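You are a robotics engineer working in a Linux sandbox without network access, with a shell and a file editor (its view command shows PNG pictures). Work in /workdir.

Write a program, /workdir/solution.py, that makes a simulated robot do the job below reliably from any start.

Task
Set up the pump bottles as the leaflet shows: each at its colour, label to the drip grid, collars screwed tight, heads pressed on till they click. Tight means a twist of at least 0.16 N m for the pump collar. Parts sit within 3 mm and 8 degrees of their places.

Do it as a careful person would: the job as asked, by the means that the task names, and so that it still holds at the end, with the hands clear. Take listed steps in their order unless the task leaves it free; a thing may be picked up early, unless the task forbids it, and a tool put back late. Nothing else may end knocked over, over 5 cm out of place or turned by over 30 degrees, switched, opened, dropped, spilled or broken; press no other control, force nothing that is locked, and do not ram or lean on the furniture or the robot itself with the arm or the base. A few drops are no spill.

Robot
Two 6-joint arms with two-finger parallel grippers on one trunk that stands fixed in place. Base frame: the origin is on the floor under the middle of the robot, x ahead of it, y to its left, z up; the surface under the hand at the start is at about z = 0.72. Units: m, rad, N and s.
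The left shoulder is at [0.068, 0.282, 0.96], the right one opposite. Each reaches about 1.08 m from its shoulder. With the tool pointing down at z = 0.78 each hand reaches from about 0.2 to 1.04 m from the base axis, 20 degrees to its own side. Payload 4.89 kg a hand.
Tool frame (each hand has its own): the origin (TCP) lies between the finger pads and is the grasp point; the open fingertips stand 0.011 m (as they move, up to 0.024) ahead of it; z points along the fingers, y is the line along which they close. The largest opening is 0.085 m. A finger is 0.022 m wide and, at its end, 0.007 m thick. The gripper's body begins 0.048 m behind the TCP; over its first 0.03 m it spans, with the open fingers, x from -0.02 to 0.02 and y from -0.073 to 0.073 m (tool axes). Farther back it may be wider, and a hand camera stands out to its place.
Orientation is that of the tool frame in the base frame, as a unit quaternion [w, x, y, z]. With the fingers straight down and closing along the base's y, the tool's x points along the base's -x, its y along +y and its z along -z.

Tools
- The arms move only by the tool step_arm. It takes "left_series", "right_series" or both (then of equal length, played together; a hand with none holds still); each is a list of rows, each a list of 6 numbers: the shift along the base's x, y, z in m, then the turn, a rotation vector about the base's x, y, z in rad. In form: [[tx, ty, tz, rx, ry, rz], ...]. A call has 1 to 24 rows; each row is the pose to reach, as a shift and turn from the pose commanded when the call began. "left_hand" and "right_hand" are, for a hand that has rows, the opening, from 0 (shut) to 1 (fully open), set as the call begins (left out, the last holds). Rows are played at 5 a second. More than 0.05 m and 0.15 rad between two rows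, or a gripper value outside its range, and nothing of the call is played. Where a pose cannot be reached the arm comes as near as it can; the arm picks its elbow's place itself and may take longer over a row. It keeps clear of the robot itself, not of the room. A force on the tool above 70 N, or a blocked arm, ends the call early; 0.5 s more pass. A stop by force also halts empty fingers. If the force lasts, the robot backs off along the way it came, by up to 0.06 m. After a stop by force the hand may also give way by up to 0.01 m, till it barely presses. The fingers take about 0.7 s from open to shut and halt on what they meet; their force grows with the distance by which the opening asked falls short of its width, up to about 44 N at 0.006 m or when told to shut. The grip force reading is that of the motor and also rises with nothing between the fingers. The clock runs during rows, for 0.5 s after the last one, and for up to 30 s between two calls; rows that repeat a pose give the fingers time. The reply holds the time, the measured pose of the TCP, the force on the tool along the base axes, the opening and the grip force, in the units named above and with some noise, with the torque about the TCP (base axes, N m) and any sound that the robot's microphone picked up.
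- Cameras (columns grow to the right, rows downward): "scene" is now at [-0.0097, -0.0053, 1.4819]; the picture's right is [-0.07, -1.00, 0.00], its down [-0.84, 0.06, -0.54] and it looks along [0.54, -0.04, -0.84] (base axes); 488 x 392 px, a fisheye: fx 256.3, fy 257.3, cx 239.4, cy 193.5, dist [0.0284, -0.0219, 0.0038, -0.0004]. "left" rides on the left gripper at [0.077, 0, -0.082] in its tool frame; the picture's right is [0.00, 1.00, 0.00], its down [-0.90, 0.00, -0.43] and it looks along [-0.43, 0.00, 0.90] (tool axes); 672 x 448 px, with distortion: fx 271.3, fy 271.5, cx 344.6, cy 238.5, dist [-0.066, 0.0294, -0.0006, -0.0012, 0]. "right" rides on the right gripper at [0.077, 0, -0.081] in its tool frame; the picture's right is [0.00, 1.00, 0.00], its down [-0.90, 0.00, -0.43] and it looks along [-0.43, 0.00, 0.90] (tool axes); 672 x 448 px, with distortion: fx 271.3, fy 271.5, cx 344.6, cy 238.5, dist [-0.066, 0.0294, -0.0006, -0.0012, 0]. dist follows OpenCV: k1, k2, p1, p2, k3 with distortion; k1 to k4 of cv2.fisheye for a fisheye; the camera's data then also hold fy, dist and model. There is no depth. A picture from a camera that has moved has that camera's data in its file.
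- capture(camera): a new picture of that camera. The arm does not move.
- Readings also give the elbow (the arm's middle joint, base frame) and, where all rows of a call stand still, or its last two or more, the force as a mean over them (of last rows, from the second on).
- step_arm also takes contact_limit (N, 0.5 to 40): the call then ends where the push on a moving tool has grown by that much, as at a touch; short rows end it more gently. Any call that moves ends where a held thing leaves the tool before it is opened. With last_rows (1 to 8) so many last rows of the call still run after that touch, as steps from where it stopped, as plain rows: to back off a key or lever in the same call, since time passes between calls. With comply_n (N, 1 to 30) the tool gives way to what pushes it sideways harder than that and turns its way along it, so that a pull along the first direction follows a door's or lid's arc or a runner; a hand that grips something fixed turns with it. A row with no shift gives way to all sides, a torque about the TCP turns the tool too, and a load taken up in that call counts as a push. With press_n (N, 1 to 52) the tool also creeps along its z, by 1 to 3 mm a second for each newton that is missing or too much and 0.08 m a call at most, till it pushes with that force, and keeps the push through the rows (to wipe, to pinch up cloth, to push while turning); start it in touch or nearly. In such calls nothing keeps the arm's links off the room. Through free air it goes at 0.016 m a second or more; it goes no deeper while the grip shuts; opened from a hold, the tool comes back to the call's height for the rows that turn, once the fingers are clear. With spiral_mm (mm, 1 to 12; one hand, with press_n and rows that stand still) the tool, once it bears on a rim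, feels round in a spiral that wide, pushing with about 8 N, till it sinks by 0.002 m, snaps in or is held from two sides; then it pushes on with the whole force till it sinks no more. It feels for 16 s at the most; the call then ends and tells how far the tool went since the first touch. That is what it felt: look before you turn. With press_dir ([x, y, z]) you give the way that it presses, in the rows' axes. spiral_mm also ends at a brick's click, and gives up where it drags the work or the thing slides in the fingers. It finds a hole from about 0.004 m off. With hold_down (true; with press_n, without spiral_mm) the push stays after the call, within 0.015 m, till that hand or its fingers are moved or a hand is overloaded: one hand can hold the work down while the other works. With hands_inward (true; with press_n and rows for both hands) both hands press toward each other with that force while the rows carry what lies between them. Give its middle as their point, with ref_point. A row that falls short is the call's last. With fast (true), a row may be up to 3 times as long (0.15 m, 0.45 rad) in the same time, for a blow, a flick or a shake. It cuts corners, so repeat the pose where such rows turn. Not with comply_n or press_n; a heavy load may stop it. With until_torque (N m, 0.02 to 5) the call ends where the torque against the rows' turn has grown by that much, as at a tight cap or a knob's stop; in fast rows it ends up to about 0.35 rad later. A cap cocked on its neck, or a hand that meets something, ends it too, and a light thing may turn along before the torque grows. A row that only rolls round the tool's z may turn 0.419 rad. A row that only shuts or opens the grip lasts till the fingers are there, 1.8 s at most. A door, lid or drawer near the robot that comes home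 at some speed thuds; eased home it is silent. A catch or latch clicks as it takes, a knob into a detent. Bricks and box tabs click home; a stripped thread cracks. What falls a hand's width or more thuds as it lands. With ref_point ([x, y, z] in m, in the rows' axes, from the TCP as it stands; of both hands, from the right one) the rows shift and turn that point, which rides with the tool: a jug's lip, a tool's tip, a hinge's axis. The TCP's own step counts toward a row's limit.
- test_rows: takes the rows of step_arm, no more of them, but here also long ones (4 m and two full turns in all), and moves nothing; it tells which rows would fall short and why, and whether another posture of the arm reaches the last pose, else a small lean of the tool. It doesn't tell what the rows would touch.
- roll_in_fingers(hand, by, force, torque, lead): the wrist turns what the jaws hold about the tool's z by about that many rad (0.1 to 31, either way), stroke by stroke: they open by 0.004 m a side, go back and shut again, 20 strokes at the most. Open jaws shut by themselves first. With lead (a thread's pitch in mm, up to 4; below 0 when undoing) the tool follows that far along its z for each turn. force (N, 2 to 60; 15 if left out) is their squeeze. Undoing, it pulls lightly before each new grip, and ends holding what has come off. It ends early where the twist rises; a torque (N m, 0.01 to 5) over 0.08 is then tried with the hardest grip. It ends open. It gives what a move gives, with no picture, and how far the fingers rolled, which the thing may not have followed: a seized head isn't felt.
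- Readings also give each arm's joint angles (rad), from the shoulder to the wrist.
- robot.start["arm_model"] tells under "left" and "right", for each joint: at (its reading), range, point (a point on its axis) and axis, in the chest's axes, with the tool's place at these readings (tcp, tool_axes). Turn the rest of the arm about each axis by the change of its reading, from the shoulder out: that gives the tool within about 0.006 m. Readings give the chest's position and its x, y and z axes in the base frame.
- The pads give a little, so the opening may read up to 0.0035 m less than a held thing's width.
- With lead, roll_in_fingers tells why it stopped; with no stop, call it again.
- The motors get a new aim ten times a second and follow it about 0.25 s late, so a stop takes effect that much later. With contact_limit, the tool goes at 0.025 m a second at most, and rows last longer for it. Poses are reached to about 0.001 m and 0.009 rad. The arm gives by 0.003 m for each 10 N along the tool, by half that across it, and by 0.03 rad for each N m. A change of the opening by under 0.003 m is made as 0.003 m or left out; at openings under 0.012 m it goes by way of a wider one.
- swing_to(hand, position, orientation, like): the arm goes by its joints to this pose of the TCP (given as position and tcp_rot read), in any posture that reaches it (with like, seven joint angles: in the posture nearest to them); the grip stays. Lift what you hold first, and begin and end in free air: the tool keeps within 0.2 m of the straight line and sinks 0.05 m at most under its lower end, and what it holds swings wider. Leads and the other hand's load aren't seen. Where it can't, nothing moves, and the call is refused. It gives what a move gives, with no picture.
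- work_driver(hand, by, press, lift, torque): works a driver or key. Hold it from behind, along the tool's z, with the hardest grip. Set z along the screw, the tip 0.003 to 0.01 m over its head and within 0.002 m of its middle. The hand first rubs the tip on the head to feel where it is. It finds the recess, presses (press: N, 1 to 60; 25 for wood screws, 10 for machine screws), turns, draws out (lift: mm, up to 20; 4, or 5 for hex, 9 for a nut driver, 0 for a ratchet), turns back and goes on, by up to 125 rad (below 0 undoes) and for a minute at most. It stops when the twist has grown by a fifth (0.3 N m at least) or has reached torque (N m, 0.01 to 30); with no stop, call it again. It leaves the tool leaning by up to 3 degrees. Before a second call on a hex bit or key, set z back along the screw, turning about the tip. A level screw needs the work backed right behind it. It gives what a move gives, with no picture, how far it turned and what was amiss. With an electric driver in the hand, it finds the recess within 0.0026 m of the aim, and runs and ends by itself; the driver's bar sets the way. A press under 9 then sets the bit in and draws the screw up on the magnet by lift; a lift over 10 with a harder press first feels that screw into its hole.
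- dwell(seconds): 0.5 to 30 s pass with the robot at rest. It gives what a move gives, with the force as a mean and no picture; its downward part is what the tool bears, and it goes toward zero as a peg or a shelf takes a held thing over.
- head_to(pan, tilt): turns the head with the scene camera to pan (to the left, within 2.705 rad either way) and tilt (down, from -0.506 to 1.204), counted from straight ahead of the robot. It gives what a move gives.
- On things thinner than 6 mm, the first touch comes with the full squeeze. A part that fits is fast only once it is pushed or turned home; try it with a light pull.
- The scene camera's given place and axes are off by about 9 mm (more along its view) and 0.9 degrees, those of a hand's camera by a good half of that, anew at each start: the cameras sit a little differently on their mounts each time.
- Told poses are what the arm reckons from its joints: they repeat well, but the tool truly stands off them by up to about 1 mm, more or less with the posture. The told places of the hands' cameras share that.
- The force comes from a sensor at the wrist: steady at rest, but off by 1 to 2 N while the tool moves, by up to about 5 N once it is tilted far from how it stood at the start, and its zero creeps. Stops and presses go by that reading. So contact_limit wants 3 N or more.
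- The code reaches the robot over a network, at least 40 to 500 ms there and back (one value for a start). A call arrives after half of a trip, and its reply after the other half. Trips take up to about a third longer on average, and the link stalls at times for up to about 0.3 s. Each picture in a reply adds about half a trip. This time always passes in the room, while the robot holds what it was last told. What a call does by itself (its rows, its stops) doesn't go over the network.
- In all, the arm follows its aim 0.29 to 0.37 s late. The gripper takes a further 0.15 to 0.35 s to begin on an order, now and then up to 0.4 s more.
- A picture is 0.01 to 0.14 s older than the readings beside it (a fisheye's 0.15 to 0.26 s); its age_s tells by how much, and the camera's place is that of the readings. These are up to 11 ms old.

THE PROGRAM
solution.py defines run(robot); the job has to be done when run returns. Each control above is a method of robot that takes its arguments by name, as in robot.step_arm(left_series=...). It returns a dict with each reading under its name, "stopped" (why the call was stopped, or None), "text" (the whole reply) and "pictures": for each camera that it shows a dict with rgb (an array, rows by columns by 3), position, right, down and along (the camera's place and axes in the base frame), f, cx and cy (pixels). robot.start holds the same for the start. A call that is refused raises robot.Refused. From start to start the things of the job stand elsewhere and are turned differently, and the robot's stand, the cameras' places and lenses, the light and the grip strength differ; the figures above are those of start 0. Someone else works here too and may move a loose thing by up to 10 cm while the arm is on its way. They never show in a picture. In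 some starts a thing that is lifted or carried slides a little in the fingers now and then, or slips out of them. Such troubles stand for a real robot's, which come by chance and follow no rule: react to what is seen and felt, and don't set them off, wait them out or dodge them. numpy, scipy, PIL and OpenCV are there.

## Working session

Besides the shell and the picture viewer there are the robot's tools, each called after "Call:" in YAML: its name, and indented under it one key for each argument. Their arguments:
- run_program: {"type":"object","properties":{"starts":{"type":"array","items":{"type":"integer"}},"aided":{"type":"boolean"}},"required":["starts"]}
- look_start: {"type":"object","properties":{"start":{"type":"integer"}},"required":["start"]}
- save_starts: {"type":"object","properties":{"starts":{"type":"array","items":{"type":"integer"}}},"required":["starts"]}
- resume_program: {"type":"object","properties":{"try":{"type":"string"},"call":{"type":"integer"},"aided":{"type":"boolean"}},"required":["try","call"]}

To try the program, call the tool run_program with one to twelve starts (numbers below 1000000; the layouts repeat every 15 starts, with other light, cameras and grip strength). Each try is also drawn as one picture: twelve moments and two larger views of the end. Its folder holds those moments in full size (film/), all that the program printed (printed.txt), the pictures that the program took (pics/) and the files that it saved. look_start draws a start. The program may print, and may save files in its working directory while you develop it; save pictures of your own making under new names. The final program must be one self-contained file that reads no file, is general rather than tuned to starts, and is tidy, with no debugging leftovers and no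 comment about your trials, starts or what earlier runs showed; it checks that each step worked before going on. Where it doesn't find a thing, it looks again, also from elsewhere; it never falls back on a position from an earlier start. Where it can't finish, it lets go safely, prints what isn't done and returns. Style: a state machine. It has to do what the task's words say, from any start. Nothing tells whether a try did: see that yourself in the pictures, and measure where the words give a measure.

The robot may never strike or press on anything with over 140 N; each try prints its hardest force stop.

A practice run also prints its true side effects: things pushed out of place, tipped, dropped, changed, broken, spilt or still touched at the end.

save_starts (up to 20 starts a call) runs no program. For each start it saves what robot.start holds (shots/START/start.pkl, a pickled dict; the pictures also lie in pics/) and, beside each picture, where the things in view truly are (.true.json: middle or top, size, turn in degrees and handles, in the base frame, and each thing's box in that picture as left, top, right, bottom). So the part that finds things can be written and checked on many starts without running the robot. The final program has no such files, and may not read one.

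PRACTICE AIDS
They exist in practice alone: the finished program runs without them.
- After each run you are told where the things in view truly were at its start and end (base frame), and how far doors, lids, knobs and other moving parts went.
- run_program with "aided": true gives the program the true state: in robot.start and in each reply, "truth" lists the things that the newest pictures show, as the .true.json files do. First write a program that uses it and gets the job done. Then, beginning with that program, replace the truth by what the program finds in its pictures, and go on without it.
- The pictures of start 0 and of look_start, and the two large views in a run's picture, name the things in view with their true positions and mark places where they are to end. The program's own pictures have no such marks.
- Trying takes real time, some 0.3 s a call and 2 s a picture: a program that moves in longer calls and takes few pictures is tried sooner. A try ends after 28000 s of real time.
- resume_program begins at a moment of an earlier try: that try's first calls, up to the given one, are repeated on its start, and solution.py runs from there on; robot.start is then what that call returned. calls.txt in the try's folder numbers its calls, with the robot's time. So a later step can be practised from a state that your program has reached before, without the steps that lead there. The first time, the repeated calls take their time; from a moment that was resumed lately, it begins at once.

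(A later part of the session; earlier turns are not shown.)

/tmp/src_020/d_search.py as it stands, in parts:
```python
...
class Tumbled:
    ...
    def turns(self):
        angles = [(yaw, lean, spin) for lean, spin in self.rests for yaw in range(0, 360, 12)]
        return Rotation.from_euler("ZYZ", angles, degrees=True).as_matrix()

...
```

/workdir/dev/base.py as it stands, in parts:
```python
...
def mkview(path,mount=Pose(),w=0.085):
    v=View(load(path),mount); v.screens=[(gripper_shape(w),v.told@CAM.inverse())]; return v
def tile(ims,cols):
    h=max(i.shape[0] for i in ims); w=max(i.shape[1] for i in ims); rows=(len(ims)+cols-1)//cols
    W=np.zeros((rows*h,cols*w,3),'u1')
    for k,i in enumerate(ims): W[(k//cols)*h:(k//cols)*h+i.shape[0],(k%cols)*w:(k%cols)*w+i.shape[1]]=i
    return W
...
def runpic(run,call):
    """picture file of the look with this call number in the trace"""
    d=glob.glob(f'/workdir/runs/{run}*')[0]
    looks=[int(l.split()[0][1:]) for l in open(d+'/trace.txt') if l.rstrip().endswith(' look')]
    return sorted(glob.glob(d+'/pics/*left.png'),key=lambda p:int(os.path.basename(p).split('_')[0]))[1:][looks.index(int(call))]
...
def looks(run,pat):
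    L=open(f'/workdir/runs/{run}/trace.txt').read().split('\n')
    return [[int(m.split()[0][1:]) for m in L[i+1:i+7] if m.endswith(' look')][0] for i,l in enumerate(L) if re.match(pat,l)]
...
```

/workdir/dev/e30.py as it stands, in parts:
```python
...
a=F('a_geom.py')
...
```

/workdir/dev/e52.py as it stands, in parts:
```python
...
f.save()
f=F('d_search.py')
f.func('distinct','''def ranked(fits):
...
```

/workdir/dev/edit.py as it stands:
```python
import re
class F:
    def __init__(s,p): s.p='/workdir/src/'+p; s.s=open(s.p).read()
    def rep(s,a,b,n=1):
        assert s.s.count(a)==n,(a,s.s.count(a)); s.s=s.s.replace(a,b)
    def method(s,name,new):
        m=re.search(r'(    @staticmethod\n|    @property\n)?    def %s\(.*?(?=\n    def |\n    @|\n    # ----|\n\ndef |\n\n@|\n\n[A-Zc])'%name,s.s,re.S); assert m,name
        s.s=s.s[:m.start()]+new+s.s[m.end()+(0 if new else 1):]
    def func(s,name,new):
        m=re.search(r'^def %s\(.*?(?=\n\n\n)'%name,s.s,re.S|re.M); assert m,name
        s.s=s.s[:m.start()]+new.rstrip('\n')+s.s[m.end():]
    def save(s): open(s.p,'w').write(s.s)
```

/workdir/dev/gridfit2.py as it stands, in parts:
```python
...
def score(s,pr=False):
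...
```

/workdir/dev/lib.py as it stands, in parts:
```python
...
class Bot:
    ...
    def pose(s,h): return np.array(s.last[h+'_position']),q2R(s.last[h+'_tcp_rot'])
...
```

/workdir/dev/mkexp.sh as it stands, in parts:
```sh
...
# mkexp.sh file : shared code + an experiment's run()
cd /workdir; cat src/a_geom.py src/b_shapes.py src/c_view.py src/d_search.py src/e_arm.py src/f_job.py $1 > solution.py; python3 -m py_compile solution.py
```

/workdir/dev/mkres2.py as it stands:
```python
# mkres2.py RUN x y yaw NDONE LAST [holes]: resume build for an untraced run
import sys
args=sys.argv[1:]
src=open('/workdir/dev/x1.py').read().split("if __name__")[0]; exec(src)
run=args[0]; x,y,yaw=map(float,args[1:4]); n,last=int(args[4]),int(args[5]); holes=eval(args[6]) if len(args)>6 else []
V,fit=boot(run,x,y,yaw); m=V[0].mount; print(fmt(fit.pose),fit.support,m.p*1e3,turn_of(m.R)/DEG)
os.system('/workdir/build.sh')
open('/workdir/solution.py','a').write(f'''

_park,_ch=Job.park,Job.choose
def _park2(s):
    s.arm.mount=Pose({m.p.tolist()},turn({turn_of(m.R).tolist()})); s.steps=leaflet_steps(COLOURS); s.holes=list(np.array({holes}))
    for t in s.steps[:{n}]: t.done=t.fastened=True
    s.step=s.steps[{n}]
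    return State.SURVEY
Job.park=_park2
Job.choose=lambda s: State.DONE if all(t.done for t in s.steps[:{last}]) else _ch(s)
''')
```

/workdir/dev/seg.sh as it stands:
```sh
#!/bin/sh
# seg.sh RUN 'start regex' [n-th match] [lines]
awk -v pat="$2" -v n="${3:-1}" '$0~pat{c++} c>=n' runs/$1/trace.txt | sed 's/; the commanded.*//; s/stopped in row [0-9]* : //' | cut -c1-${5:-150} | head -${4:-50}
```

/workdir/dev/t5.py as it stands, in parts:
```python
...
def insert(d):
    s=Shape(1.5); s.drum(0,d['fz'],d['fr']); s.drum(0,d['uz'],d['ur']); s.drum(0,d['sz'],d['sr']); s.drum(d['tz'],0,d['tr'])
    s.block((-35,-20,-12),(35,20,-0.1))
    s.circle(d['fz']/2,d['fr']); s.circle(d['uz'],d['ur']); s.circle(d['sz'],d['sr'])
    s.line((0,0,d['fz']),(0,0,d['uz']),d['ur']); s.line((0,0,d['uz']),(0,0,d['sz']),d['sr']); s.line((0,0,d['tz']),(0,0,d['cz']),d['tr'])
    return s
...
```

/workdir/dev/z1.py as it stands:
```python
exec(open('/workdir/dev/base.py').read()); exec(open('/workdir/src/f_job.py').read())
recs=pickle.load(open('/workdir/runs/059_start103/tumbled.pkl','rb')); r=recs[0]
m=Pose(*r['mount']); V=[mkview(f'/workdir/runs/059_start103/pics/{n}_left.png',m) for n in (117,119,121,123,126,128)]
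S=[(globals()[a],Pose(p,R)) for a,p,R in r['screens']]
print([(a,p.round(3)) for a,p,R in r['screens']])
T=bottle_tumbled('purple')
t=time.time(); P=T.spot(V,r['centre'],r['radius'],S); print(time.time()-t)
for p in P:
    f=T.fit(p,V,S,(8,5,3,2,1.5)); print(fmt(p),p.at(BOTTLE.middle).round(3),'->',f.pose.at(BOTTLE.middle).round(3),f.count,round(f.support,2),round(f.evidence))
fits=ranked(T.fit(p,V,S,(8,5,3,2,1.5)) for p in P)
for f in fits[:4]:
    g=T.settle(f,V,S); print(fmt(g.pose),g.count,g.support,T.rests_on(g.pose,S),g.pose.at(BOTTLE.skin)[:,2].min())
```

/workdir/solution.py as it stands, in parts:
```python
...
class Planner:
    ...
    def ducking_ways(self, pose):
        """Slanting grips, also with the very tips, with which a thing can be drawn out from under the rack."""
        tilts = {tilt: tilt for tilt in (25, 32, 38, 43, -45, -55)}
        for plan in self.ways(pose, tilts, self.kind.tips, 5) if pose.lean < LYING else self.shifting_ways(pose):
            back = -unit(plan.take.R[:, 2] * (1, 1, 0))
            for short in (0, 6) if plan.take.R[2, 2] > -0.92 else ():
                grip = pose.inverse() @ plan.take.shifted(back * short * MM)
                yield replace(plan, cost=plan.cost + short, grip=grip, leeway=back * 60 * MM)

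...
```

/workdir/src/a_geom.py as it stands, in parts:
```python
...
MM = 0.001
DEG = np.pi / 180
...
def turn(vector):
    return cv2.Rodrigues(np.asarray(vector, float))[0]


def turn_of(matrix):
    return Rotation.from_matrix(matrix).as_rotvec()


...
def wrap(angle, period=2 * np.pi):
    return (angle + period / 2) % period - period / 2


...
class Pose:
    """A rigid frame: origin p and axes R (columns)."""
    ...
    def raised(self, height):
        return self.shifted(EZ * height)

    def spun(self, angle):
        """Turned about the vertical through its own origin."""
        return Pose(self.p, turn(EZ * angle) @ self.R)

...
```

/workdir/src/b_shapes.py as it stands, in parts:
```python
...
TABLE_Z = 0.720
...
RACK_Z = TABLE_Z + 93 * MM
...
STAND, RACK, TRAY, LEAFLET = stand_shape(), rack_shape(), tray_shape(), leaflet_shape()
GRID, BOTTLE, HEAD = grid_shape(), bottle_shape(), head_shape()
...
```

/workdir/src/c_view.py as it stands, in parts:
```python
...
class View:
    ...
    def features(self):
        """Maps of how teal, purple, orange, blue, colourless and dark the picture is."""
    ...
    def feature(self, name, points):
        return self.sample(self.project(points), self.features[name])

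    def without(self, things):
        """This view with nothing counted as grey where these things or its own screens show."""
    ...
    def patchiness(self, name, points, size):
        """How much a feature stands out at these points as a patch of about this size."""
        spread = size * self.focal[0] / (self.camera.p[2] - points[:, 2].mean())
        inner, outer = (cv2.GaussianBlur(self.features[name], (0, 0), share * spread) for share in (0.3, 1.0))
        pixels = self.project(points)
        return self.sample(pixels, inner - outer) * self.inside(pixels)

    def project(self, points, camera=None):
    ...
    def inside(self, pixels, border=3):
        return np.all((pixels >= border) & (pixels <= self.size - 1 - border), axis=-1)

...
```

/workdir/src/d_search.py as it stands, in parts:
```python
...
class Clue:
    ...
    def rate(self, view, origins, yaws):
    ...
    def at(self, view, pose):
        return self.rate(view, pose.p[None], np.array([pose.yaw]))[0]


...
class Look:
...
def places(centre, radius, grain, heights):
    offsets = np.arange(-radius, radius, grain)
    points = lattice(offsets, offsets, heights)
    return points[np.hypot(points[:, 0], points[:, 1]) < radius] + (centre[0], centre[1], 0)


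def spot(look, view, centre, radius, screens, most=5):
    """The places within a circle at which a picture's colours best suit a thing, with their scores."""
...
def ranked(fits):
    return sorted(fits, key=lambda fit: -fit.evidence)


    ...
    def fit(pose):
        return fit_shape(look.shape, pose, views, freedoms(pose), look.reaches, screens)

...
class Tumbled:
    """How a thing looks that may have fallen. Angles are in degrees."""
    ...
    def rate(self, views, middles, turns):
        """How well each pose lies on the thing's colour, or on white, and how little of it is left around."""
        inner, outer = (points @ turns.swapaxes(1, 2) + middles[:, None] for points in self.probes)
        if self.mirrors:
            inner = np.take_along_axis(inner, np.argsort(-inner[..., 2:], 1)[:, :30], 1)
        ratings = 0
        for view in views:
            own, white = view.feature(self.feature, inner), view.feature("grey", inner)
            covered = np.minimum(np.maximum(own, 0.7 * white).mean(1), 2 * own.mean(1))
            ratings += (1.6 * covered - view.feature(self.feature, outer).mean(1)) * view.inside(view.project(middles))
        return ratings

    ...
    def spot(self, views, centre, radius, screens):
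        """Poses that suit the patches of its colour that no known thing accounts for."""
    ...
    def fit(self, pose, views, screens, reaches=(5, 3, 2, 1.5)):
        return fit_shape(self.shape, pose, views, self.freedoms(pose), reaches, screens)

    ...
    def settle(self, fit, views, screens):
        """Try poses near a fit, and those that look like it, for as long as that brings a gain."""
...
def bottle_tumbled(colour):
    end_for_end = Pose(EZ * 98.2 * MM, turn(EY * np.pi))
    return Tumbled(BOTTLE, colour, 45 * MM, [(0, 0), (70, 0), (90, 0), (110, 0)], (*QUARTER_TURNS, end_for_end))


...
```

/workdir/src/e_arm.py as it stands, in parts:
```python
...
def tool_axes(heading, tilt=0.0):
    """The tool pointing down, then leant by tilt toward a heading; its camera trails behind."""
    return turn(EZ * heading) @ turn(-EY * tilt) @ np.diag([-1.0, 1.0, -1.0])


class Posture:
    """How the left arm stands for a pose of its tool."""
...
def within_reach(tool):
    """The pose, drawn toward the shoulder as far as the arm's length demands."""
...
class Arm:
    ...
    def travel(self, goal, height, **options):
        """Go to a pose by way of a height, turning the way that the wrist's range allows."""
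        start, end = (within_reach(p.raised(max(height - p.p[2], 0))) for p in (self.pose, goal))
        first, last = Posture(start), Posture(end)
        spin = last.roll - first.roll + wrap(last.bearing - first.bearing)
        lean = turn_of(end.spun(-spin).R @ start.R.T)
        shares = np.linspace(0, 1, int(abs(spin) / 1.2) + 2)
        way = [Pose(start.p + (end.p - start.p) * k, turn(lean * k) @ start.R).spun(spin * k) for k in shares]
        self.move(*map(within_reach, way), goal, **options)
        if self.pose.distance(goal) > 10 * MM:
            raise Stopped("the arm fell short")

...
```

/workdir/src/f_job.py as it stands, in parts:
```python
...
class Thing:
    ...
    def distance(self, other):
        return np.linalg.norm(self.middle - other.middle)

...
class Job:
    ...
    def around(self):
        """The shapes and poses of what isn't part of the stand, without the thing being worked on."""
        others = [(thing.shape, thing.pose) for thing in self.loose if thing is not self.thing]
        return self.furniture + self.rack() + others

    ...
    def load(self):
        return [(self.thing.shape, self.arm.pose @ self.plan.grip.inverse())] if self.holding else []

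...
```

```bash
cd /workdir && cat > dev/z2.py <<'EOF'
exec(open('/workdir/dev/z1.py').read().split("t=time")[0].replace("print([","0 and print(["))
true=Pose(np.array([1074.85,461.87,741.56])*MM,tool_axes(0)); 
P=T.spot(V,r['centre'],r['radius'],S)
fits=ranked(T.fit(p,V,S,(8,5,3,2,1.5)) for p in P); g=ranked([T.settle(f,V,S) for f in fits[:4]])[0]
print(g.pose.at(BOTTLE.middle),g.support)
W=[v.without([t for t in S if t[0] not in (STAND,TRAY,RACK)]) for v in V]
for p in [g.pose]+P[:5]:
    print(p.at(BOTTLE.middle).round(3),[round(float(np.sum(T.rate([v],p.at(BOTTLE.middle)[None],p.R[None]))),2) for v in W])
middles = places(r['centre'], r['radius'], r['radius'] / 80, np.arange(TABLE_Z + 7 * MM, RACK_Z, 4 * MM))
sc=np.array([v.patchiness('purple', middles, T.thickness) for v in W]); score=np.sort(sc,0)[:-1].sum(0)
for i in np.argsort(-score)[[0,10,100,300,1000]]: print(middles[i].round(3),score[i].round(2),sc[:,i].round(2))
cv2.imwrite('dev/m2.png',tile([(v.features['purple']*255).astype('u1')[...,None].repeat(3,2)[::2,::2] for v in V],3))
EOF
python3 dev/z2.py
```

```text
[1.06492922 0.51800421 0.74150416] 0.8839941262848752
[1.065 0.518 0.742] [0.94, 0.88, 0.0, 0.0, 0.82, 0.92]
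[1.133 0.533 0.726] [1.05, 1.0, 0.0, 0.0, 0.97, 0.87]
[1.078 0.5   0.775] [1.01, 0.99, 0.0, 0.0, 0.99, 0.89]
[1.081 0.521 0.755] [1.0, 0.96, 0.0, 0.0, 0.92, 0.99]
[1.082 0.518 0.747] [0.98, 0.96, 0.0, 0.0, 0.93, 0.98]
[1.081 0.491 0.754] [0.99, 0.99, 0.0, 0.0, 0.97, 0.91]
[1.075 0.49  0.743] 1.73 [ 0.55  0.59  0.   -0.    0.63  0.59]
[1.09  0.497 0.727] 1.71 [ 0.54  0.59  0.   -0.    0.64  0.58]
[1.06  0.49  0.743] 1.58 [ 0.5   0.54  0.   -0.    0.58  0.53]
[1.06  0.49  0.735] 1.4 [ 0.44  0.49  0.   -0.    0.54  0.48]
[1.022 0.497 0.799] 0.91 [ 0.5   0.41  0.   -0.    0.    0.56]
```

```bash
cd /workdir && cat > dev/z3.py <<'EOF'
# replay recorded searches for fallen bottles with several caps
exec(open('/workdir/dev/base.py').read()); exec(open('/workdir/src/f_job.py').read())
import multiprocessing as mp
cases=[]
for f in sorted(glob.glob('/workdir/runs/*/tumbled.pkl')):
    run=f.split('/')[-2]
    for k,r in enumerate(pickle.load(open(f,'rb'))):
        if r['shape']=='BOTTLE' and (not run.startswith('059') or k<3): cases.append((run,k,r))
def views(run,r):
    L=[int(l.split()[0][1:]) for l in open(f'/workdir/runs/{run}/trace.txt') if l.rstrip().endswith(' look')]
    L=[c for c in L if c<=r['call']][-r['n']:]
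    return [mkview(runpic(run,c),Pose(*r['mount'])) for c in L]
def mk(cap):
    def rate(self, views, middles, turns):
        inner, outer = (points @ turns.swapaxes(1, 2) + middles[:, None] for points in self.probes)
        ratings = 0
        for view in views:
            own, white = view.feature(self.feature, inner), view.feature("grey", inner)
            covered = np.minimum(np.maximum(own, 0.7 * white).mean(1), cap * own.mean(1))
            ratings += (1.6 * covered - view.feature(self.feature, outer).mean(1)) * view.inside(view.project(middles))
        return ratings
    return rate
def one(c):
    run,k,r=c; V=views(run,r); S=[(globals()[a.split('+')[0]],Pose(p,R)) for a,p,R in r['screens']]; T=bottle_tumbled(r['feature']); out=[]
    for cap in (100,1.3,1.0):
        Tumbled.rate=mk(cap); P=T.spot(V,r['centre'],r['radius'],S)
        fits=ranked(T.fit(p,V,S,(8,5,3,2,1.5)) for p in P)
        out.append(' '.join('%.2f'%f.support for f in fits[:4]))
    print(run,k,r['n'],r['feature'],['%.2f'%x[2] for x in r['found']],' | '.join(out),flush=True)
print(len(cases))
with mp.Pool(2) as p: p.map(one,cases,1)
EOF
OMP_NUM_THREADS=1 timeout 570 python3 dev/z3.py
```

```text
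27
023_start16 3 3 orange ['0.91'] 0.87 0.87 0.87 0.64 | 0.88 0.87 0.87 0.87 | 0.87 0.87 0.85 0.62
023_start16 2 3 orange ['0.96'] 0.89 0.89 0.89 0.36 | 0.89 0.89 0.88 0.34 | 0.89 0.95 0.45 0.36
023_start16 5 3 teal [] 0.90 0.89 0.64 0.52 | 0.70 0.68 0.64 0.41 | 0.89 0.89 0.88 0.64
023_start16 4 3 teal ['0.79'] 0.80 0.80 0.79 0.70 | 0.80 0.80 0.79 0.70 | 0.80 0.79 0.79 0.48
023_start16 6 3 purple ['0.90'] 0.87 0.87 0.86 0.36 | 0.88 0.88 0.87 0.43 | 0.88 0.88 0.54 0.35
023_start16 7 6 teal ['0.88'] 0.54 0.54 0.40 0.38 | 0.54 0.35 0.31 0.27 | 0.54 0.38 0.32 0.31
023_start16 9 3 teal [] 0.93 0.93 0.66 0.66 | 0.93 0.66 0.66 0.57 | 0.93 0.66 0.66 0.66
023_start16 8 6 purple ['0.90'] 0.84 0.61 0.52 0.49 | 0.53 0.52 0.34 0.30 | 0.86 0.52 0.46 0.33
023_start16 10 3 purple ['0.84'] 0.81 0.81 0.81 0.33 | 0.49 0.48 0.42 0.31 | 0.81 0.80 0.53 0.31
023_start16 11 6 teal ['0.84'] 0.88 0.88 0.58 0.58 | 0.89 0.88 0.58 0.58 | 0.88 0.87 0.58 0.58
023_start16 13 3 teal ['0.91'] 0.90 0.90 0.90 0.90 | 0.90 0.90 0.88 0.46 | 0.90 0.90 0.90 0.89
023_start16 12 6 purple ['0.84'] 0.84 0.84 0.83 0.84 | 0.83 0.83 0.83 0.82 | 0.83 0.83 0.84 0.84
023_start16 14 3 purple ['0.86'] 0.84 0.83 0.61 0.35 | 0.84 0.84 0.83 0.43 | 0.84 0.84 0.84 0.44
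023_start16 16 3 purple ['0.87'] 0.88 0.89 0.88 0.32 | 0.89 0.88 0.38 0.34 | 0.89 0.89 0.60 0.55
023_start16 15 6 purple ['0.93'] 0.92 0.91 0.54 0.53 | 0.92 0.78 0.52 0.50 | 0.92 0.78 0.76 0.69
023_start16 18 3 purple ['0.83'] 0.83 0.81 0.56 0.53 | 0.82 0.56 0.36 0.34 | 0.54 0.54 0.40 0.36
023_start16 17 6 purple ['0.89'] 0.50 0.48 0.41 0.33 | 0.87 0.64 0.53 0.43 | 0.85 0.79 0.49 0.46
023_start16 20 3 purple ['0.86'] 0.56 0.48 0.37 0.36 | 0.53 0.47 0.47 0.37 | 0.59 0.50 0.44 0.39
023_start16 19 6 purple ['0.90'] 0.45 0.42 0.41 0.38 | 0.47 0.47 0.44 0.43 | 0.47 0.45 0.44 0.41
023_start16 22 3 purple ['0.88'] 0.89 0.88 0.46 0.39 | 0.88 0.88 0.62 0.45 | 0.88 0.88 0.49 0.35
023_start16 21 6 purple ['0.91'] 0.48 0.48 0.36 0.30 | 0.80 0.49 0.48 0.37 | 0.88 0.46 0.45 0.37
023_start16 24 3 purple ['0.80'] 0.81 0.79 0.78 0.77 | 0.80 0.80 0.52 0.46 | 0.81 0.78 0.78 0.74
023_start16 23 6 purple ['0.86'] 0.61 0.52 0.43 0.37 | 0.85 0.56 0.44 0.36 | 0.86 0.86 0.57 0.57
023_start16 25 6 purple ['0.93'] 0.46 0.37 0.33 0.33 | 0.47 0.44 0.42 0.38 | 0.44 0.42 0.41 0.40
059_start103 0 6 purple [] 0.39 0.36 0.33 0.32 | 0.86 0.81 0.83 0.75 | 0.84 0.84 0.52 0.42
059_start103 1 6 purple [] 0.31 0.28 0.28 0.27 | 0.52 0.49 0.40 0.43 | 0.88 0.69 0.52 0.41
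059_start103 2 6 purple [] 0.82 0.37 0.36 0.36 | 0.64 0.56 0.51 0.40 | 0.85 0.43 0.36 0.32
```

```bash
cd /workdir && python3 - <<'EOF'
import sys; sys.path.insert(0,'/workdir/dev')
from edit import F
f=F('d_search.py')
f.rep('''        ratings = 0
        for view in views:
            own, white = view.feature(self.feature, inner), view.feature("grey", inner)
            covered = np.minimum(np.maximum(own, 0.7 * white).mean(1), 2 * own.mean(1))
            ratings += (1.6 * covered - view.feature(self.feature, outer).mean(1)) * view.inside(view.project(middles))
        return ratings
''','''        return sum((1.6 * view.feature(self.feature, inner).mean(1) - view.feature(self.feature, outer).mean(1))
                   * view.inside(view.project(middles)) for view in views)
''')
f.rep("How well each pose lies on the thing's colour, or on white, and how little of it is left around.","How well each pose lies on the thing's colour, and how little of that is left around it.")
f.save()
EOF
python3 dev/mkres2.py 052_start103 0.71 0.115 -115 3 4
```

```text
2168 solution.py
[709.71 115.41 718.78] yaw -114.97 lean 0.00 0.9004884004884005 [ -0.97307301   1.39170849 -12.14351976] [-0.30148662 -0.35721529 -0.04849677]
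```

Call:
resume_program:
  try: "052_start103"
  call: 89

```text
start 103: the program ran to its end; ended at 428 s after 64 calls; force stops 0; side effects: none; picture: runs/060_start103/film.png
truly, at the start (base frame, m): bamboo bottle stand middle [0.71, 0.115, 0.74], turned -115.0 degrees; teal bottle middle [0.975, 0.304, 0.781], turned -135.0 degrees; pump insert middle [0.568, -0.101, 0.786], turned -135.0 degrees; orange bottle middle [0.924, 0.253, 0.781], turned -135.0 degrees; pump insert middle [0.522, -0.147, 0.786], turned -135.0 degrees; purple bottle middle [1.026, 0.356, 0.781], turned -135.0 degrees; pump insert middle [0.476, -0.193, 0.786], turned -135.0 degrees; drip grid middle [0.889, 0.389, 0.731], turned -135.0 degrees; pump collar middle [0.506, -0.035, 0.732], turned -135.0 degrees; pump head middle [0.45, 0.021, 0.733], turned -135.0 degrees; pump collar middle [0.458, -0.083, 0.732], turned -135.0 degrees; pump head middle [0.402, -0.027, 0.733], turned -135.0 degrees; pump collar middle [0.41, -0.132, 0.732], turned -135.0 degrees; pump head middle [0.354, -0.075, 0.733], turned -135.0 degrees; pump parts tray middle [0.462, -0.087, 0.766], turned -135.0 degrees; pump bottle leaflet middle [0.884, -0.097, 0.853], turned -130.0 degrees
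truly, at the end (base frame, m): bamboo bottle stand middle [0.71, 0.115, 0.74], turned -115.0 degrees; teal bottle middle [0.771, 0.169, 0.789], turned -116.0 degrees; pump insert middle [0.568, -0.101, 0.786], turned -135.0 degrees; orange bottle middle [0.74, 0.102, 0.789], turned -115.0 degrees; pump insert middle [0.522, -0.147, 0.786], turned -135.0 degrees; purple bottle middle [0.707, 0.033, 0.789], turned -115.0 degrees; pump insert middle [0.476, -0.193, 0.786], turned -135.0 degrees; drip grid middle [0.672, 0.134, 0.739], turned -115.0 degrees; pump collar middle [0.506, -0.035, 0.732], turned -135.0 degrees; pump head middle [0.45, 0.021, 0.733], turned -135.0 degrees; pump collar middle [0.458, -0.083, 0.732], turned -135.0 degrees; pump head middle [0.402, -0.027, 0.733], turned -135.0 degrees; pump collar middle [0.41, -0.132, 0.732], turned -135.0 degrees; pump head middle [0.354, -0.075, 0.733], turned -135.0 degrees; pump bottle leaflet middle [0.884, -0.097, 0.853], turned -130.0 degrees; pump parts tray middle [0.462, -0.087, 0.766], turned -135.0 degrees
Interrupted in SET_DOWN: row 1 steps farther than a row can; nothing moved
Interrupted in SET_DOWN: the arm fell short
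Interrupted in SET_DOWN: the arm fell short
Interrupted in SET_DOWN: the arm fell short
Not done: insert in the teal bottle; insert in the orange bottle; insert in the purple bottle; collar tight on the teal bottle; collar tight on the orange bottle; collar tight on the purple bottle; head clicked onto the teal bottle; head clicked onto the orange bottle; head clicked onto the purple bottle
```

```bash
cd /workdir && dev/seg.sh 060_start103 '^CHOOSE' 1 100 220
```

```text
CHOOSE 1 purple bottle at its tab
APPROACH 1 purple bottle at its tab
LOOK_AROUND 1 purple bottle at its tab
  #13 t295 r18 o=85  [936.3 512.  935.7] j-1.77 F [-0.1, -0.2, -0.3] Tz 0.01 o85.1 
  #14 look
  #15 t300 r20 o=85  [996.8 502.  922.6] j-0.01 F [-0.6, -0.6, 0.0] Tz 0.03 o85.1 
  #16 look
  #17 t305 r20 o=85  [935.9 499.4 935.1] j1.74 F [0.7, -0.8, -0.3] Tz 0.01 o85.1 
  #18 look
    fit STAND+3 d [0. 0. 0.] [0. 0. 0.] n 0 s 0.00
    find STAND+3 0.0s 
    find BOTTLE 1.0s 
    tumbled BOTTLE 12.3s [1075.6  462.4  741.3] y-79.9 l90.6 n601 s0.95
CHOOSE 2 purple bottle at its tab
APPROACH 2 purple bottle at its tab
    plan 0.2s [1075.6  462.4  741.3] y-79.9 l90.6 heading -80 tilt 29 stretch 0.802 roll -1.76 cost 23.0 w 24.0
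  #19 t326 r24 o=33  [995.1 569.3 911.2] j-0.95 F [-0.7, -1.3, -0.7] Tz 0.08 o33.6 
  #20 t328 r10 o=33  [1013.1  591.4  904.3] j-1.79 F [0.7, -0.2, -0.5] Tz 0.02 o33.6 
GRASP 1 purple bottle at its tab
  #21 t335 r18  conta=5 [1041.9  579.   783.2] j-1.76 F [0.6, -0.4, -0.8] Tz 0.04 o33.6 
  #22 look
    fit BOTTLE d [ 0.1 -1.4  0.4] [-0. -0. -0.] n 169 s 0.91
    fit BOTTLE d [-0.2 -0.3  0.2] [0.6 0.4 0.1] n 167 s 0.94
    fit BOTTLE d [-0.1 -0.1  0.2] [-0.   0.  -0.1] n 765 s 0.88
    fit BOTTLE d [-0.1 -0.1  0.1] [0.7 0.2 0.2] n 770 s 0.92
  #23 t338 r10  conta=5 [1049.3  575.3  755.2] j-1.76 F [0.5, -1.0, -0.2] Tz 0.08 o33.6 
  #24 t340 r1 o=0  [1049.3  575.4  755.7] j-1.76 F [0.7, -0.6, 0.5] Tz 0.05 o23.7 
  #25 t341 r2   [1049.3  575.3  783.8] j-1.76 F [0.2, -1.3, -1.2] Tz 0.09 o23.7 
CARRY 1 purple bottle at its tab
SET_DOWN 1 purple bottle at its tab
    layby 0.1s [874.4 352.6 723. ] y115.1 l0.0 heading 90 tilt -75 stretch 0.765 roll 0.58
  #26 t347 r24   [794.8 453.3 986.5] j-0.06 F [0.1, -0.8, -0.5] Tz -0.06 o23.7 left hand out of reach, approached as far as the arm can: row 23 (row 23: joint 3 at its end (1 is at the shoulder); short by 0.008 m and 0.1
  #27 t347 r15   [794.8 453.3 986.5] j-0.06 F [0.1, -0.8, -0.5] Tz -0.06 o23.7 left hand out of reach, approached as far as the arm can: row 23 (row 23: joint 3 at its end (1 is at the shoulder); short by 0.008 m and 0.1
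RECOVER 1 purple bottle at its tab
  #28 t349 r3   [795.  453.3 986.3] j-0.06 F [0.3, -0.6, -0.5] Tz -0.04 o23.7 
  #29 t351 r5   [ 763.4  451.7 1026.2] j-0.07 F [0.8, -1.3, -0.9] Tz -0.10 o23.7 
CARRY 2 purple bottle at its tab
SET_DOWN 2 purple bottle at its tab
    layby 0.1s [874.4 352.6 723. ] y115.1 l0.0 heading 90 tilt -75 stretch 0.765 roll 0.58
  #30 t352 r18   [ 771.5  444.9 1023. ] j-0.00 F [0.9, -1.3, -0.7] Tz -0.11 o23.7 left hand out of reach, approached as far as the arm can: row 3 (row 3: joint 3 at its end (1 is at the shoulder); short by 0.009 m and 0.
RECOVER 2 purple bottle at its tab
  #31 t354 r3   [ 771.6  444.8 1022.8] j-0.00 F [1.2, -1.2, -1.0] Tz -0.12 o23.7 
  #32 t356 r5   [ 735.6  443.1 1062.2] j-0.01 F [1.3, -1.4, -0.8] Tz -0.14 o23.7 
CARRY 3 purple bottle at its tab
SET_DOWN 3 purple bottle at its tab
    layby 0.1s [874.4 352.6 723. ] y115.1 l0.0 heading 90 tilt -75 stretch 0.765 roll 0.58
  #33 t357 r16   [ 752.   433.4 1052.2] j0.06 F [1.1, -1.2, -1.0] Tz -0.14 o23.7 left hand out of reach, approached as far as the arm can: row 3 (row 3: joint 3 at its end (1 is at the shoulder); short by 0.008 m and 0.0
RECOVER 3 purple bottle at its tab
  #34 t359 r3   [ 751.7  433.4 1052.3] j0.06 F [1.3, -1.0, -1.1] Tz -0.13 o23.7 
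  #35 t361 r5   [ 715.6  432.8 1092.2] j0.05 F [1.3, -1.5, -1.2] Tz -0.19 o23.7 
CARRY 4 purple bottle at its tab
SET_DOWN 4 purple bottle at its tab
    layby 0.1s [874.4 352.6 723. ] y115.1 l0.0 heading 90 tilt -75 stretch 0.765 roll 0.58
  #36 t363 r15   [ 745.   419.7 1071.6] j0.15 F [1.8, -0.7, -0.7] Tz -0.17 o23.7 left hand out of reach, approached as far as the arm can: row 4 (row 4: joint 3 at its end (1 is at the shoulder); short by 0.017 m and 0.1
RECOVER 4 purple bottle at its tab
  #37 t364 r3   [ 745.1  419.7 1071.6] j0.15 F [2.1, -0.7, -0.6] Tz -0.19 o23.7 
  #38 t366 r5   [ 709.5  420.1 1111.3] j0.14 F [2.2, -1.2, -1.3] Tz -0.24 o23.7 
CARRY 5 purple bottle at its tab
SET_DOWN 5 purple bottle at its tab
    layby 0.1s [874.4 352.6 723. ] y115.1 l0.0 heading 90 tilt -75 stretch 0.765 roll 0.58
  #39 t370 r13   [874.2 367.7 991.9] j0.58 F [3.4, -1.4, -1.7] Tz -0.45 o23.7 
  #40 look
    load BOTTLE d [0.7 0.5 0.3] [-0.7  0.1  0.2] n 108 firm 0.66 best 0.73
  #41 t373 r6   [874.4 366.5 858.5] j0.59 F [3.8, -1.9, -1.3] Tz -0.50 o23.7 
  #42 t376 r15  conta=4 [874.3 366.7 839.8] j0.58 F [3.4, -2.1, -0.1] Tz -0.45 o23.7 touch
  #43 t378 r1 o=33  [874.2 366.7 839.8] j0.58 F [3.5, -1.5, -1.2] Tz -0.46 o33.6 
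  #44 t380 r8   [874.  397.6 879.8] j0.54 F [3.3, -2.0, -2.1] Tz -0.44 o33.6 
CHOOSE 3 purple bottle at its tab
APPROACH 3 purple bottle at its tab
    plan 0.0s [874.4 352.6 723. ] y115.1 l0.0 heading -115 tilt 20 stretch 0.753 roll -2.20 cost 2.2 w 24.0
  #45 t386 r24 o=33  [877.3 371.3 896.3] j-1.03 F [0.0, -0.3, -0.7] Tz 0.00 o33.6 
  #46 t390 r13 o=33  [878.4 360.5 896.4] j-2.21 F [1.0, -1.1, -0.5] Tz -0.05 o33.6 
  #47 look
    find BOTTLE 0.2s [874.9 351.8 722.9] y115.3 l0.0 n241 s0.80
GRASP 2 purple bottle at its tab
  #48 t392 r5  conta=5 [877.6 356.9 878.7] j-2.21 F [1.5, -0.5, 0.0] Tz -0.05 o33.6 
  #49 look
    fit BOTTLE d [ 0.3 -0.2 -0.1] [-0. -0.  0.] n 235 s 0.86
    fit BOTTLE d [ 0.1 -0.1 -0.1] [ 0.   0.  -0.2] n 476 s 0.83
  #50 t396 r10  conta=5 [875.2 352.3 848.9] j-2.20 F [1.1, -0.6, 0.0] Tz -0.05 o33.6 
  #51 t397 r1 o=0  [875.2 352.3 849. ] j-2.20 F [1.3, -0.8, 0.1] Tz -0.06 o23.7 
  #52 t399 r3   [875.6 351.5 879.6] j-2.20 F [0.8, -1.1, -1.2] Tz -0.06 o23.7 
CARRY 6 purple bottle at its tab
  #53 t404 r24   [706.1  34.  996.8] j0.65 F [0.1, -0.6, -1.4] Tz 0.05 o23.2 
  #54 t406 r2   [706.2  34.  997. ] j0.65 F [0.3, -0.8, -1.3] Tz 0.05 o23.2 
  #55 look
    load BOTTLE d [0.5 0.3 0. ] [0.8 0.  2.3] n 183 firm 0.92 best 0.92
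    fit STAND+3 d [ 0.4 -0.3 -0.2] [0.  0.  0.1] n 1031 s 0.78
SEAT 1 purple bottle at its tab
  #56 t412 r13  conta=8 [706.7  33.3 895.3] j0.71 F [-0.1, -0.6, -1.0] Tz 0.05 o23.2 
  #57 look
    load BOTTLE d [ 0.2  0.  -0.1] [-0.   0.1 -0. ] n 183 firm 0.91 best 0.91
    fit STAND+3 d [-0.1  0.  -0.5] [0. 0. 0.] n 986 s 0.81
  #58 t415 r4   [706.2  32.2 888.3] j0.71 F [0.2, -1.0, -0.3] Tz 0.08 o23.2 
  #59 t417 r7  conta=4 [706.2  32.7 863.6] j0.71 F [-0.3, -1.1, -1.4] Tz 0.09 o23.2 
  #60 t420 r12  conta=4 [706.3  32.9 856.9] j0.71 F [0.0, -1.3, -0.3] Tz 0.07 o23.2 touch
  #61 t422 r1 o=33  [706.3  32.9 856.9] j0.71 F [-0.4, -1.1, -0.7] Tz 0.05 o33.3 
VERIFY 1 purple bottle at its tab
  #62 t423 r3   [698.9  30.7 896.7] j0.72 F [0.1, -0.4, -0.6] Tz 0.02 o33.3 
  #63 t427 r11 o=85  [706.8  34.2 895.5] j-0.08 F [-0.3, -0.7, 0.0] Tz 0.01 o85.1 
```

```bash
cd /workdir && cat > dev/z4.py <<'EOF'
exec(open('/workdir/dev/base.py').read())
def path(start,goal,height,n):
    a,b=(within_reach(p.raised(max(height-p.p[2],0))) for p in (start,goal)); first,last=Posture(a),Posture(b)
    spin=last.roll-first.roll+wrap(last.bearing-first.bearing); lean=turn_of(b.spun(-spin).R@a.R.T)
    shares=np.linspace(0,1,n(spin,np.linalg.norm(lean)))
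    way=[within_reach(Pose(a.p+(b.p-a.p)*k,turn(lean*k)@a.R).spun(spin*k)) for k in shares]+[goal]
    poses=[]; s=start
    for g in way:
        sp=turn_of(g.R@s.R.T); m=int(max(s.distance(g)/0.04,np.linalg.norm(sp)/0.125))+1
        poses+=[Pose(s.p+(g.p-s.p)*k/m,turn(sp*k/m)@s.R) for k in range(1,m+1)]; s=g
    return poses
old=lambda s,l:int(abs(s)/1.2)+2; new=lambda s,l:int(max(abs(s)/1.2,l/0.3))+2
S=Pose((1.0493,.5753,.7838),tool_axes(-80*DEG,29*DEG)); G=Pose((.8742,.3677,.9919),tool_axes(90*DEG,-75*DEG))
for n in (old,new):
    P=path(S,G,G.p[2],n); print(len(P),np.round([Posture(p).stretch for p in P],3))
rng=np.random.default_rng(0); res=[]
while len(res)<400:
    S,G=[Pose((rng.uniform(.5,1.1),rng.uniform(-.2,.6),z),tool_axes(rng.uniform(-3.2,3.2),rng.choice(t)*DEG)) for z,t in ((.8,(0,20,30,45)),(.98,(0,20,45,60,-45,-60,-75)))]
    if Posture(S).possible and Posture(G).possible and Posture(S).stretch>.74:
        res.append([max(Posture(p).stretch for p in path(S,G,.98,n)) for n in (old,new,lambda s,l:int(max(abs(s)/.6,l/0.3))+2)])
print((np.array(res)>0.812).mean(0),np.max(res,0))
EOF
python3 dev/z4.py; grep -h "out of reach" runs/05[01]*/trace.txt runs/04*/trace.txt | cut -c1-200 | wc -l
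```

```text
36 [0.881 0.865 0.849 0.835 0.822 0.811 0.801 0.793 0.788 0.783 0.781 0.779
 0.779 0.779 0.781 0.783 0.786 0.79  0.793 0.797 0.801 0.815 0.826 0.835
 0.842 0.847 0.849 0.849 0.846 0.841 0.834 0.825 0.814 0.801 0.785 0.785]
36 [0.881 0.865 0.849 0.835 0.822 0.811 0.801 0.792 0.785 0.781 0.778 0.781
 0.786 0.792 0.8   0.8   0.8   0.8   0.8   0.802 0.803 0.803 0.801 0.804
 0.806 0.805 0.802 0.805 0.806 0.804 0.8   0.799 0.797 0.792 0.785 0.785]
[0.065  0.0275 0.    ] [0.83704377 0.8257073  0.81038358]
6
```

```bash
cd /workdir && python3 - <<'EOF'
import sys; sys.path.insert(0,'/workdir/dev')
from edit import F
f=F('e_arm.py')
f.rep("int(abs(spin) / 1.2) + 2)","int(max(abs(spin) / 0.6, np.linalg.norm(lean) / 0.3)) + 2)")
f.save()
EOF
sed -n 325,345p runs/052_start111/calls.txt; python3 dev/mkres2.py 052_start111 0.724 0.122 -122 9 10 "[(0.6,-0.131,0.813),(0.556,-0.179,0.813),(0.512,-0.227,0.813)]"
```

```text
325 822.2 s step_arm
326 823.8 s step_arm
327 825.5 s step_arm
328 827.0 s step_arm
329 828.6 s step_arm
330 830.2 s step_arm
331 836.0 s step_arm
332 837.8 s step_arm
333 838.1 s capture
334 848.3 s step_arm
335 848.7 s capture
336 853.4 s step_arm
337 853.8 s capture
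338 858.5 s step_arm
339 858.8 s capture
340 886.9 s step_arm
341 888.0 s step_arm
342 888.4 s capture
343 891.9 s step_arm
344 892.2 s capture
345 895.8 s step_arm
2168 solution.py
[723.46 121.93 719.54] yaw -121.93 lean 0.00 0.9017693715680293 [-0.80979754 -0.26899071  4.42686591] [-0.1634897   0.34237889 -0.19332983]
```

Call:
resume_program:
  try: "052_start111"
  call: 335

```text
start 111: the program ran to its end; ended at 1093 s after 86 calls; force stops 0; side effects: none; picture: runs/061_start111/film.png
truly, at the start (base frame, m): bamboo bottle stand middle [0.724, 0.122, 0.74], turned -122.0 degrees; teal bottle middle [0.976, 0.267, 0.781], turned -138.0 degrees; pump insert middle [0.6, -0.131, 0.786], turned -133.0 degrees; orange bottle middle [0.921, 0.219, 0.781], turned -138.0 degrees; pump insert middle [0.556, -0.179, 0.786], turned -133.0 degrees; purple bottle middle [1.03, 0.316, 0.781], turned -138.0 degrees; pump insert middle [0.512, -0.227, 0.786], turned -133.0 degrees; drip grid middle [0.896, 0.357, 0.731], turned -138.0 degrees; pump collar middle [0.536, -0.068, 0.732], turned -133.0 degrees; pump head middle [0.477, -0.014, 0.733], turned -133.0 degrees; pump collar middle [0.49, -0.118, 0.732], turned -133.0 degrees; pump head middle [0.431, -0.064, 0.733], turned -133.0 degrees; pump collar middle [0.444, -0.168, 0.732], turned -133.0 degrees; pump head middle [0.385, -0.115, 0.733], turned -133.0 degrees; pump parts tray middle [0.493, -0.122, 0.766], turned -133.0 degrees; empty bottle tray middle [0.936, 0.312, 0.728], turned -138.0 degrees
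truly, at the end (base frame, m): bamboo bottle stand middle [0.724, 0.122, 0.74], turned -122.0 degrees; teal bottle middle [0.791, 0.169, 0.789], turned -124.0 degrees; pump insert middle [0.79, 0.168, 0.819], turned -138.0 degrees; orange bottle middle [0.751, 0.105, 0.789], turned -124.0 degrees; pump insert middle [0.751, 0.105, 0.819], turned -121.0 degrees; purple bottle middle [0.711, 0.041, 0.789], turned -124.0 degrees; pump insert middle [0.712, 0.041, 0.819], turned -121.0 degrees; drip grid middle [0.688, 0.145, 0.739], turned -122.0 degrees; pump collar middle [0.791, 0.169, 0.842], turned -144.0 degrees; pump head middle [0.477, -0.014, 0.733], turned -133.0 degrees; pump collar middle [0.711, 0.041, 0.842], turned -54.0 degrees; pump head middle [0.431, -0.064, 0.733], turned -133.0 degrees; pump collar middle [0.751, 0.105, 0.842], turned -121.0 degrees; pump head middle [0.385, -0.115, 0.733], turned -133.0 degrees; pump bottle leaflet middle [0.967, -0.129, 0.853], turned -132.0 degrees; pump parts tray middle [0.493, -0.122, 0.766], turned -133.0 degrees
Not done: head clicked onto the teal bottle; head clicked onto the orange bottle; head clicked onto the purple bottle
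```

```bash
cd /workdir && dev/seg.sh 061_start111 '^TAKE_STOCK' 1 70 200 | grep -v "^    fit"
```

```text
TAKE_STOCK 1 collar tight on the purple bottle
    find TRAY 1.3s [935.2 311.7 719.3] y41.6 l0.0 n894 s0.88 | [ 493.1 -122.2  720. ] y47.5 l0.0 n671 s0.52
    find LEAFLET 2.3s [896.2 -66.4 720.1] y-132.0 l0.0 n365 s0.70
    find COLLAR_TOP 1.4s [ 545.4 -196.   724. ] y-0.0 l0.0 n230 s0.97
    find HEAD 2.4s [483.5 -20.9 724.1] y-132.6 l0.0 n171 s0.98 | [437.6 -71.1 724.1] y-132.8 l0.0 n169 s0.98 | [ 391.6 -120.9  723.9] y-132.9 l0.0 n168 s0.96
CHOOSE 1 collar tight on the purple bottle
APPROACH 1 collar tight on the purple bottle
    plan 17.3s [ 545.4 -196.   724. ] y-0.0 l0.0 heading -45 tilt 43 stretch 0.526 roll -0.05 cost 16.6 w 32.0
  #14 t914 r22 o=41  [442.7 -93.4 927. ] j-0.07 F [0.1, 0.2, -1.1] Tz -0.04 o40.7 
  #15 look
    find COLLAR_TOP 0.0s [ 544.8 -195.9  724. ] y-0.0 l0.0 n96 s0.91
GRASP 1 collar tight on the purple bottle
  #16 t922 r22  conta=5 [ 483.1 -134.1  781.9] j-0.06 F [0.1, -0.3, -1.2] Tz 0.01 o40.7 
  #17 look
  #18 t928 r22  conta=5 [ 533.4 -184.2  751.3] j-0.05 F [0.3, -0.5, -1.3] Tz 0.01 o40.7 
  #19 t929 r1 o=0  [ 533.4 -184.2  751.4] j-0.06 F [0.3, -0.5, -1.4] Tz -0.01 o32.4 
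  #20 t931 r5   [ 491.4 -141.8  776.6] j-0.06 F [0.2, -0.8, -1.7] Tz 0.01 o32.4 
CARRY 1 collar tight on the purple bottle
SET_DOWN 1 collar tight on the purple bottle
    layby 0.5s [ 469.5 -148.   724. ] y75.0 l0.0 heading 30 tilt 43 stretch 0.593 roll 1.52
  #21 t937 r19   [ 456.  -155.5  929.8] j1.53 F [1.1, -1.2, -1.6] Tz 0.14 o32.4 
  #22 look
    load COLLAR_TOP d [-0.4 -0.2 -0. ] [-0.   0.2  0. ] n 92 firm 0.95 best 0.95
  #23 t939 r6   [ 455.7 -155.8  770.4] j1.52 F [1.3, -1.7, -1.6] Tz 0.20 o32.4 
  #24 t943 r15  conta=4 [ 455.5 -155.7  751.5] j1.52 F [1.4, -1.2, -0.4] Tz 0.18 o32.4 touch
  #25 t944 r1 o=41  [ 455.4 -155.7  751.5] j1.52 F [1.0, -1.5, -1.4] Tz 0.17 o41.2 
  #26 t947 r7   [ 442.3 -163.5  791.7] j1.55 F [1.0, -1.0, -2.5] Tz 0.12 o41.2 
CHOOSE 2 collar tight on the purple bottle
APPROACH 2 collar tight on the purple bottle
    plan 0.2s [ 469.5 -148.   724. ] y75.0 l0.0 heading -45 tilt -0 stretch 0.588 roll -0.03 cost 0.0 w 32.0
  #27 t952 r22 o=41  [ 469.4 -148.   925.6] j-0.03 F [0.9, -0.1, -0.7] Tz -0.03 o41.2 
  #28 look
    find COLLAR_TOP 0.0s [ 470.3 -147.8  724. ] y-135.0 l0.0 n96 s0.92
GRASP 2 collar tight on the purple bottle
  #29 t960 r21  conta=5 [ 470.7 -147.6  779.7] j-0.04 F [0.0, 0.0, -0.6] Tz 0.00 o41.2 
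  #30 look
  #31 t964 r10  conta=5 [ 470.3 -148.2  750.7] j-0.03 F [0.9, -0.2, -0.4] Tz -0.02 o41.2 
  #32 t965 r1 o=0  [ 470.4 -148.2  750.9] j-0.03 F [1.2, -0.3, -0.3] Tz -0.02 o31.5 
  #33 t966 r2   [ 470.6 -147.4  775.3] j-0.03 F [1.0, -0.1, -0.5] Tz -0.02 o31.5 
CARRY 2 collar tight on the purple bottle
  #34 t970 r15   [710.7  42.1 928.3] j-0.22 F [0.5, 0.6, -1.0] Tz -0.04 o31.5 
  #35 look
    load COLLAR_TOP d [ 0.4 -0.1  0.7] [ 0.   0.9 -0. ] n 86 firm 0.69 best 0.83
SEAT 1 collar tight on the purple bottle
  #36 t973 r4  conta=8 [710.3  41.5 913.2] j-0.21 F [1.0, 0.6, -0.7] Tz -0.02 o31.5 
  #37 look
    load COLLAR_TOP d [-0.1 -0.  -0. ] [ 0. -0.  0.] n 84 firm 0.88 best 0.88
  #38 t976 r4   [711.4  41.2 907.4] j-0.22 F [0.4, 0.4, -0.5] Tz -0.03 o31.5 
  #39 t978 r8  conta=4 [711.6  41.1 875.6] j-0.22 F [1.2, 0.4, -1.4] Tz -0.03 o31.5 
  #40 t981 r20  conta=4 [711.8  41.4 870. ] j-0.22 F [0.1, 0.4, 0.4] Tz -0.01 o31.5 touch
  #41 t982 r1 o=41  [711.9  41.4 870. ] j-0.22 F [0.1, 0.3, -0.1] Tz -0.02 o41.6 
VERIFY 1 collar tight on the purple bottle
  #42 t984 r3   [711.7  41.7 910.2] j-0.22 F [0.3, 0.1, -0.8] Tz -0.03 o41.6 
  #43 t986 r5 o=85  [711.   41.2 925.8] j-0.21 F [0.9, 0.2, -0.8] Tz -0.05 o84.9 
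  #44 look
    find STAND+9 0.9s [723.7 122.2 720. ] y-122.3 l0.0 n1298 s0.66
    exam COLLAR_TOP d [ 0.  -0.   9.2] [0.1 0.1 0. ] n 64 s 0.86
TIGHTEN 1 collar tight on the purple bottle
  #45 t989 r1 o=42  [710.9  41.3 920. ] j-0.22 F [0.9, 0.2, -0.3] Tz -0.02 o42.3 
  #46 t993 r13  conta=5 [710.9  41.2 870.6] j-0.22 F [0.5, 0.6, -0.7] Tz -0.02 o42.3 
  #47 t996 r10   [710.9  41.2 870.6] j2.60 F [0.7, 0.2, -0.8] Tz -0.01 o42.3 
```

```bash
cd /workdir && sed -i 's/for tilt in (25, 32, 38, 43, -45, -55)/for tilt in (-45, -55)/' solution.py && grep -n "for tilt in (-45" solution.py
```

```text
1339:        tilts = {tilt: tilt for tilt in (-45, -55)}
```

Call:
resume_program:
  try: "052_start111"
  call: 335

```text
start 111: the program ran to its end; ended at 1084 s after 86 calls; force stops 0; side effects: none; picture: runs/062_start111/film.png
truly, at the start (base frame, m): bamboo bottle stand middle [0.724, 0.122, 0.74], turned -122.0 degrees; teal bottle middle [0.976, 0.267, 0.781], turned -138.0 degrees; pump insert middle [0.6, -0.131, 0.786], turned -133.0 degrees; orange bottle middle [0.921, 0.219, 0.781], turned -138.0 degrees; pump insert middle [0.556, -0.179, 0.786], turned -133.0 degrees; purple bottle middle [1.03, 0.316, 0.781], turned -138.0 degrees; pump insert middle [0.512, -0.227, 0.786], turned -133.0 degrees; drip grid middle [0.896, 0.357, 0.731], turned -138.0 degrees; pump collar middle [0.536, -0.068, 0.732], turned -133.0 degrees; pump head middle [0.477, -0.014, 0.733], turned -133.0 degrees; pump collar middle [0.49, -0.118, 0.732], turned -133.0 degrees; pump head middle [0.431, -0.064, 0.733], turned -133.0 degrees; pump collar middle [0.444, -0.168, 0.732], turned -133.0 degrees; pump head middle [0.385, -0.115, 0.733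], turned -133.0 degrees; pump parts tray middle [0.493, -0.122, 0.766], turned -133.0 degrees; empty bottle tray middle [0.936, 0.312, 0.728], turned -138.0 degrees
truly, at the end (base frame, m): bamboo bottle stand middle [0.724, 0.122, 0.74], turned -122.0 degrees; teal bottle middle [0.791, 0.169, 0.789], turned -124.0 degrees; pump insert middle [0.79, 0.168, 0.819], turned -138.0 degrees; orange bottle middle [0.751, 0.105, 0.789], turned -124.0 degrees; pump insert middle [0.751, 0.105, 0.819], turned -121.0 degrees; purple bottle middle [0.711, 0.042, 0.789], turned -124.0 degrees; pump insert middle [0.711, 0.042, 0.819], turned -124.0 degrees; drip grid middle [0.688, 0.145, 0.739], turned -122.0 degrees; pump collar middle [0.791, 0.169, 0.842], turned -144.0 degrees; pump head middle [0.477, -0.014, 0.733], turned -133.0 degrees; pump collar middle [0.711, 0.042, 0.842], turned 169.0 degrees; pump head middle [0.431, -0.064, 0.733], turned -133.0 degrees; pump collar middle [0.751, 0.105, 0.842], turned -121.0 degrees; pump head middle [0.385, -0.115, 0.733], turned -133.0 degrees; pump bottle leaflet middle [0.967, -0.129, 0.853], turned -132.0 degrees; pump parts tray middle [0.493, -0.122, 0.766], turned -133.0 degrees
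Not done: head clicked onto the teal bottle; head clicked onto the orange bottle; head clicked onto the purple bottle
```

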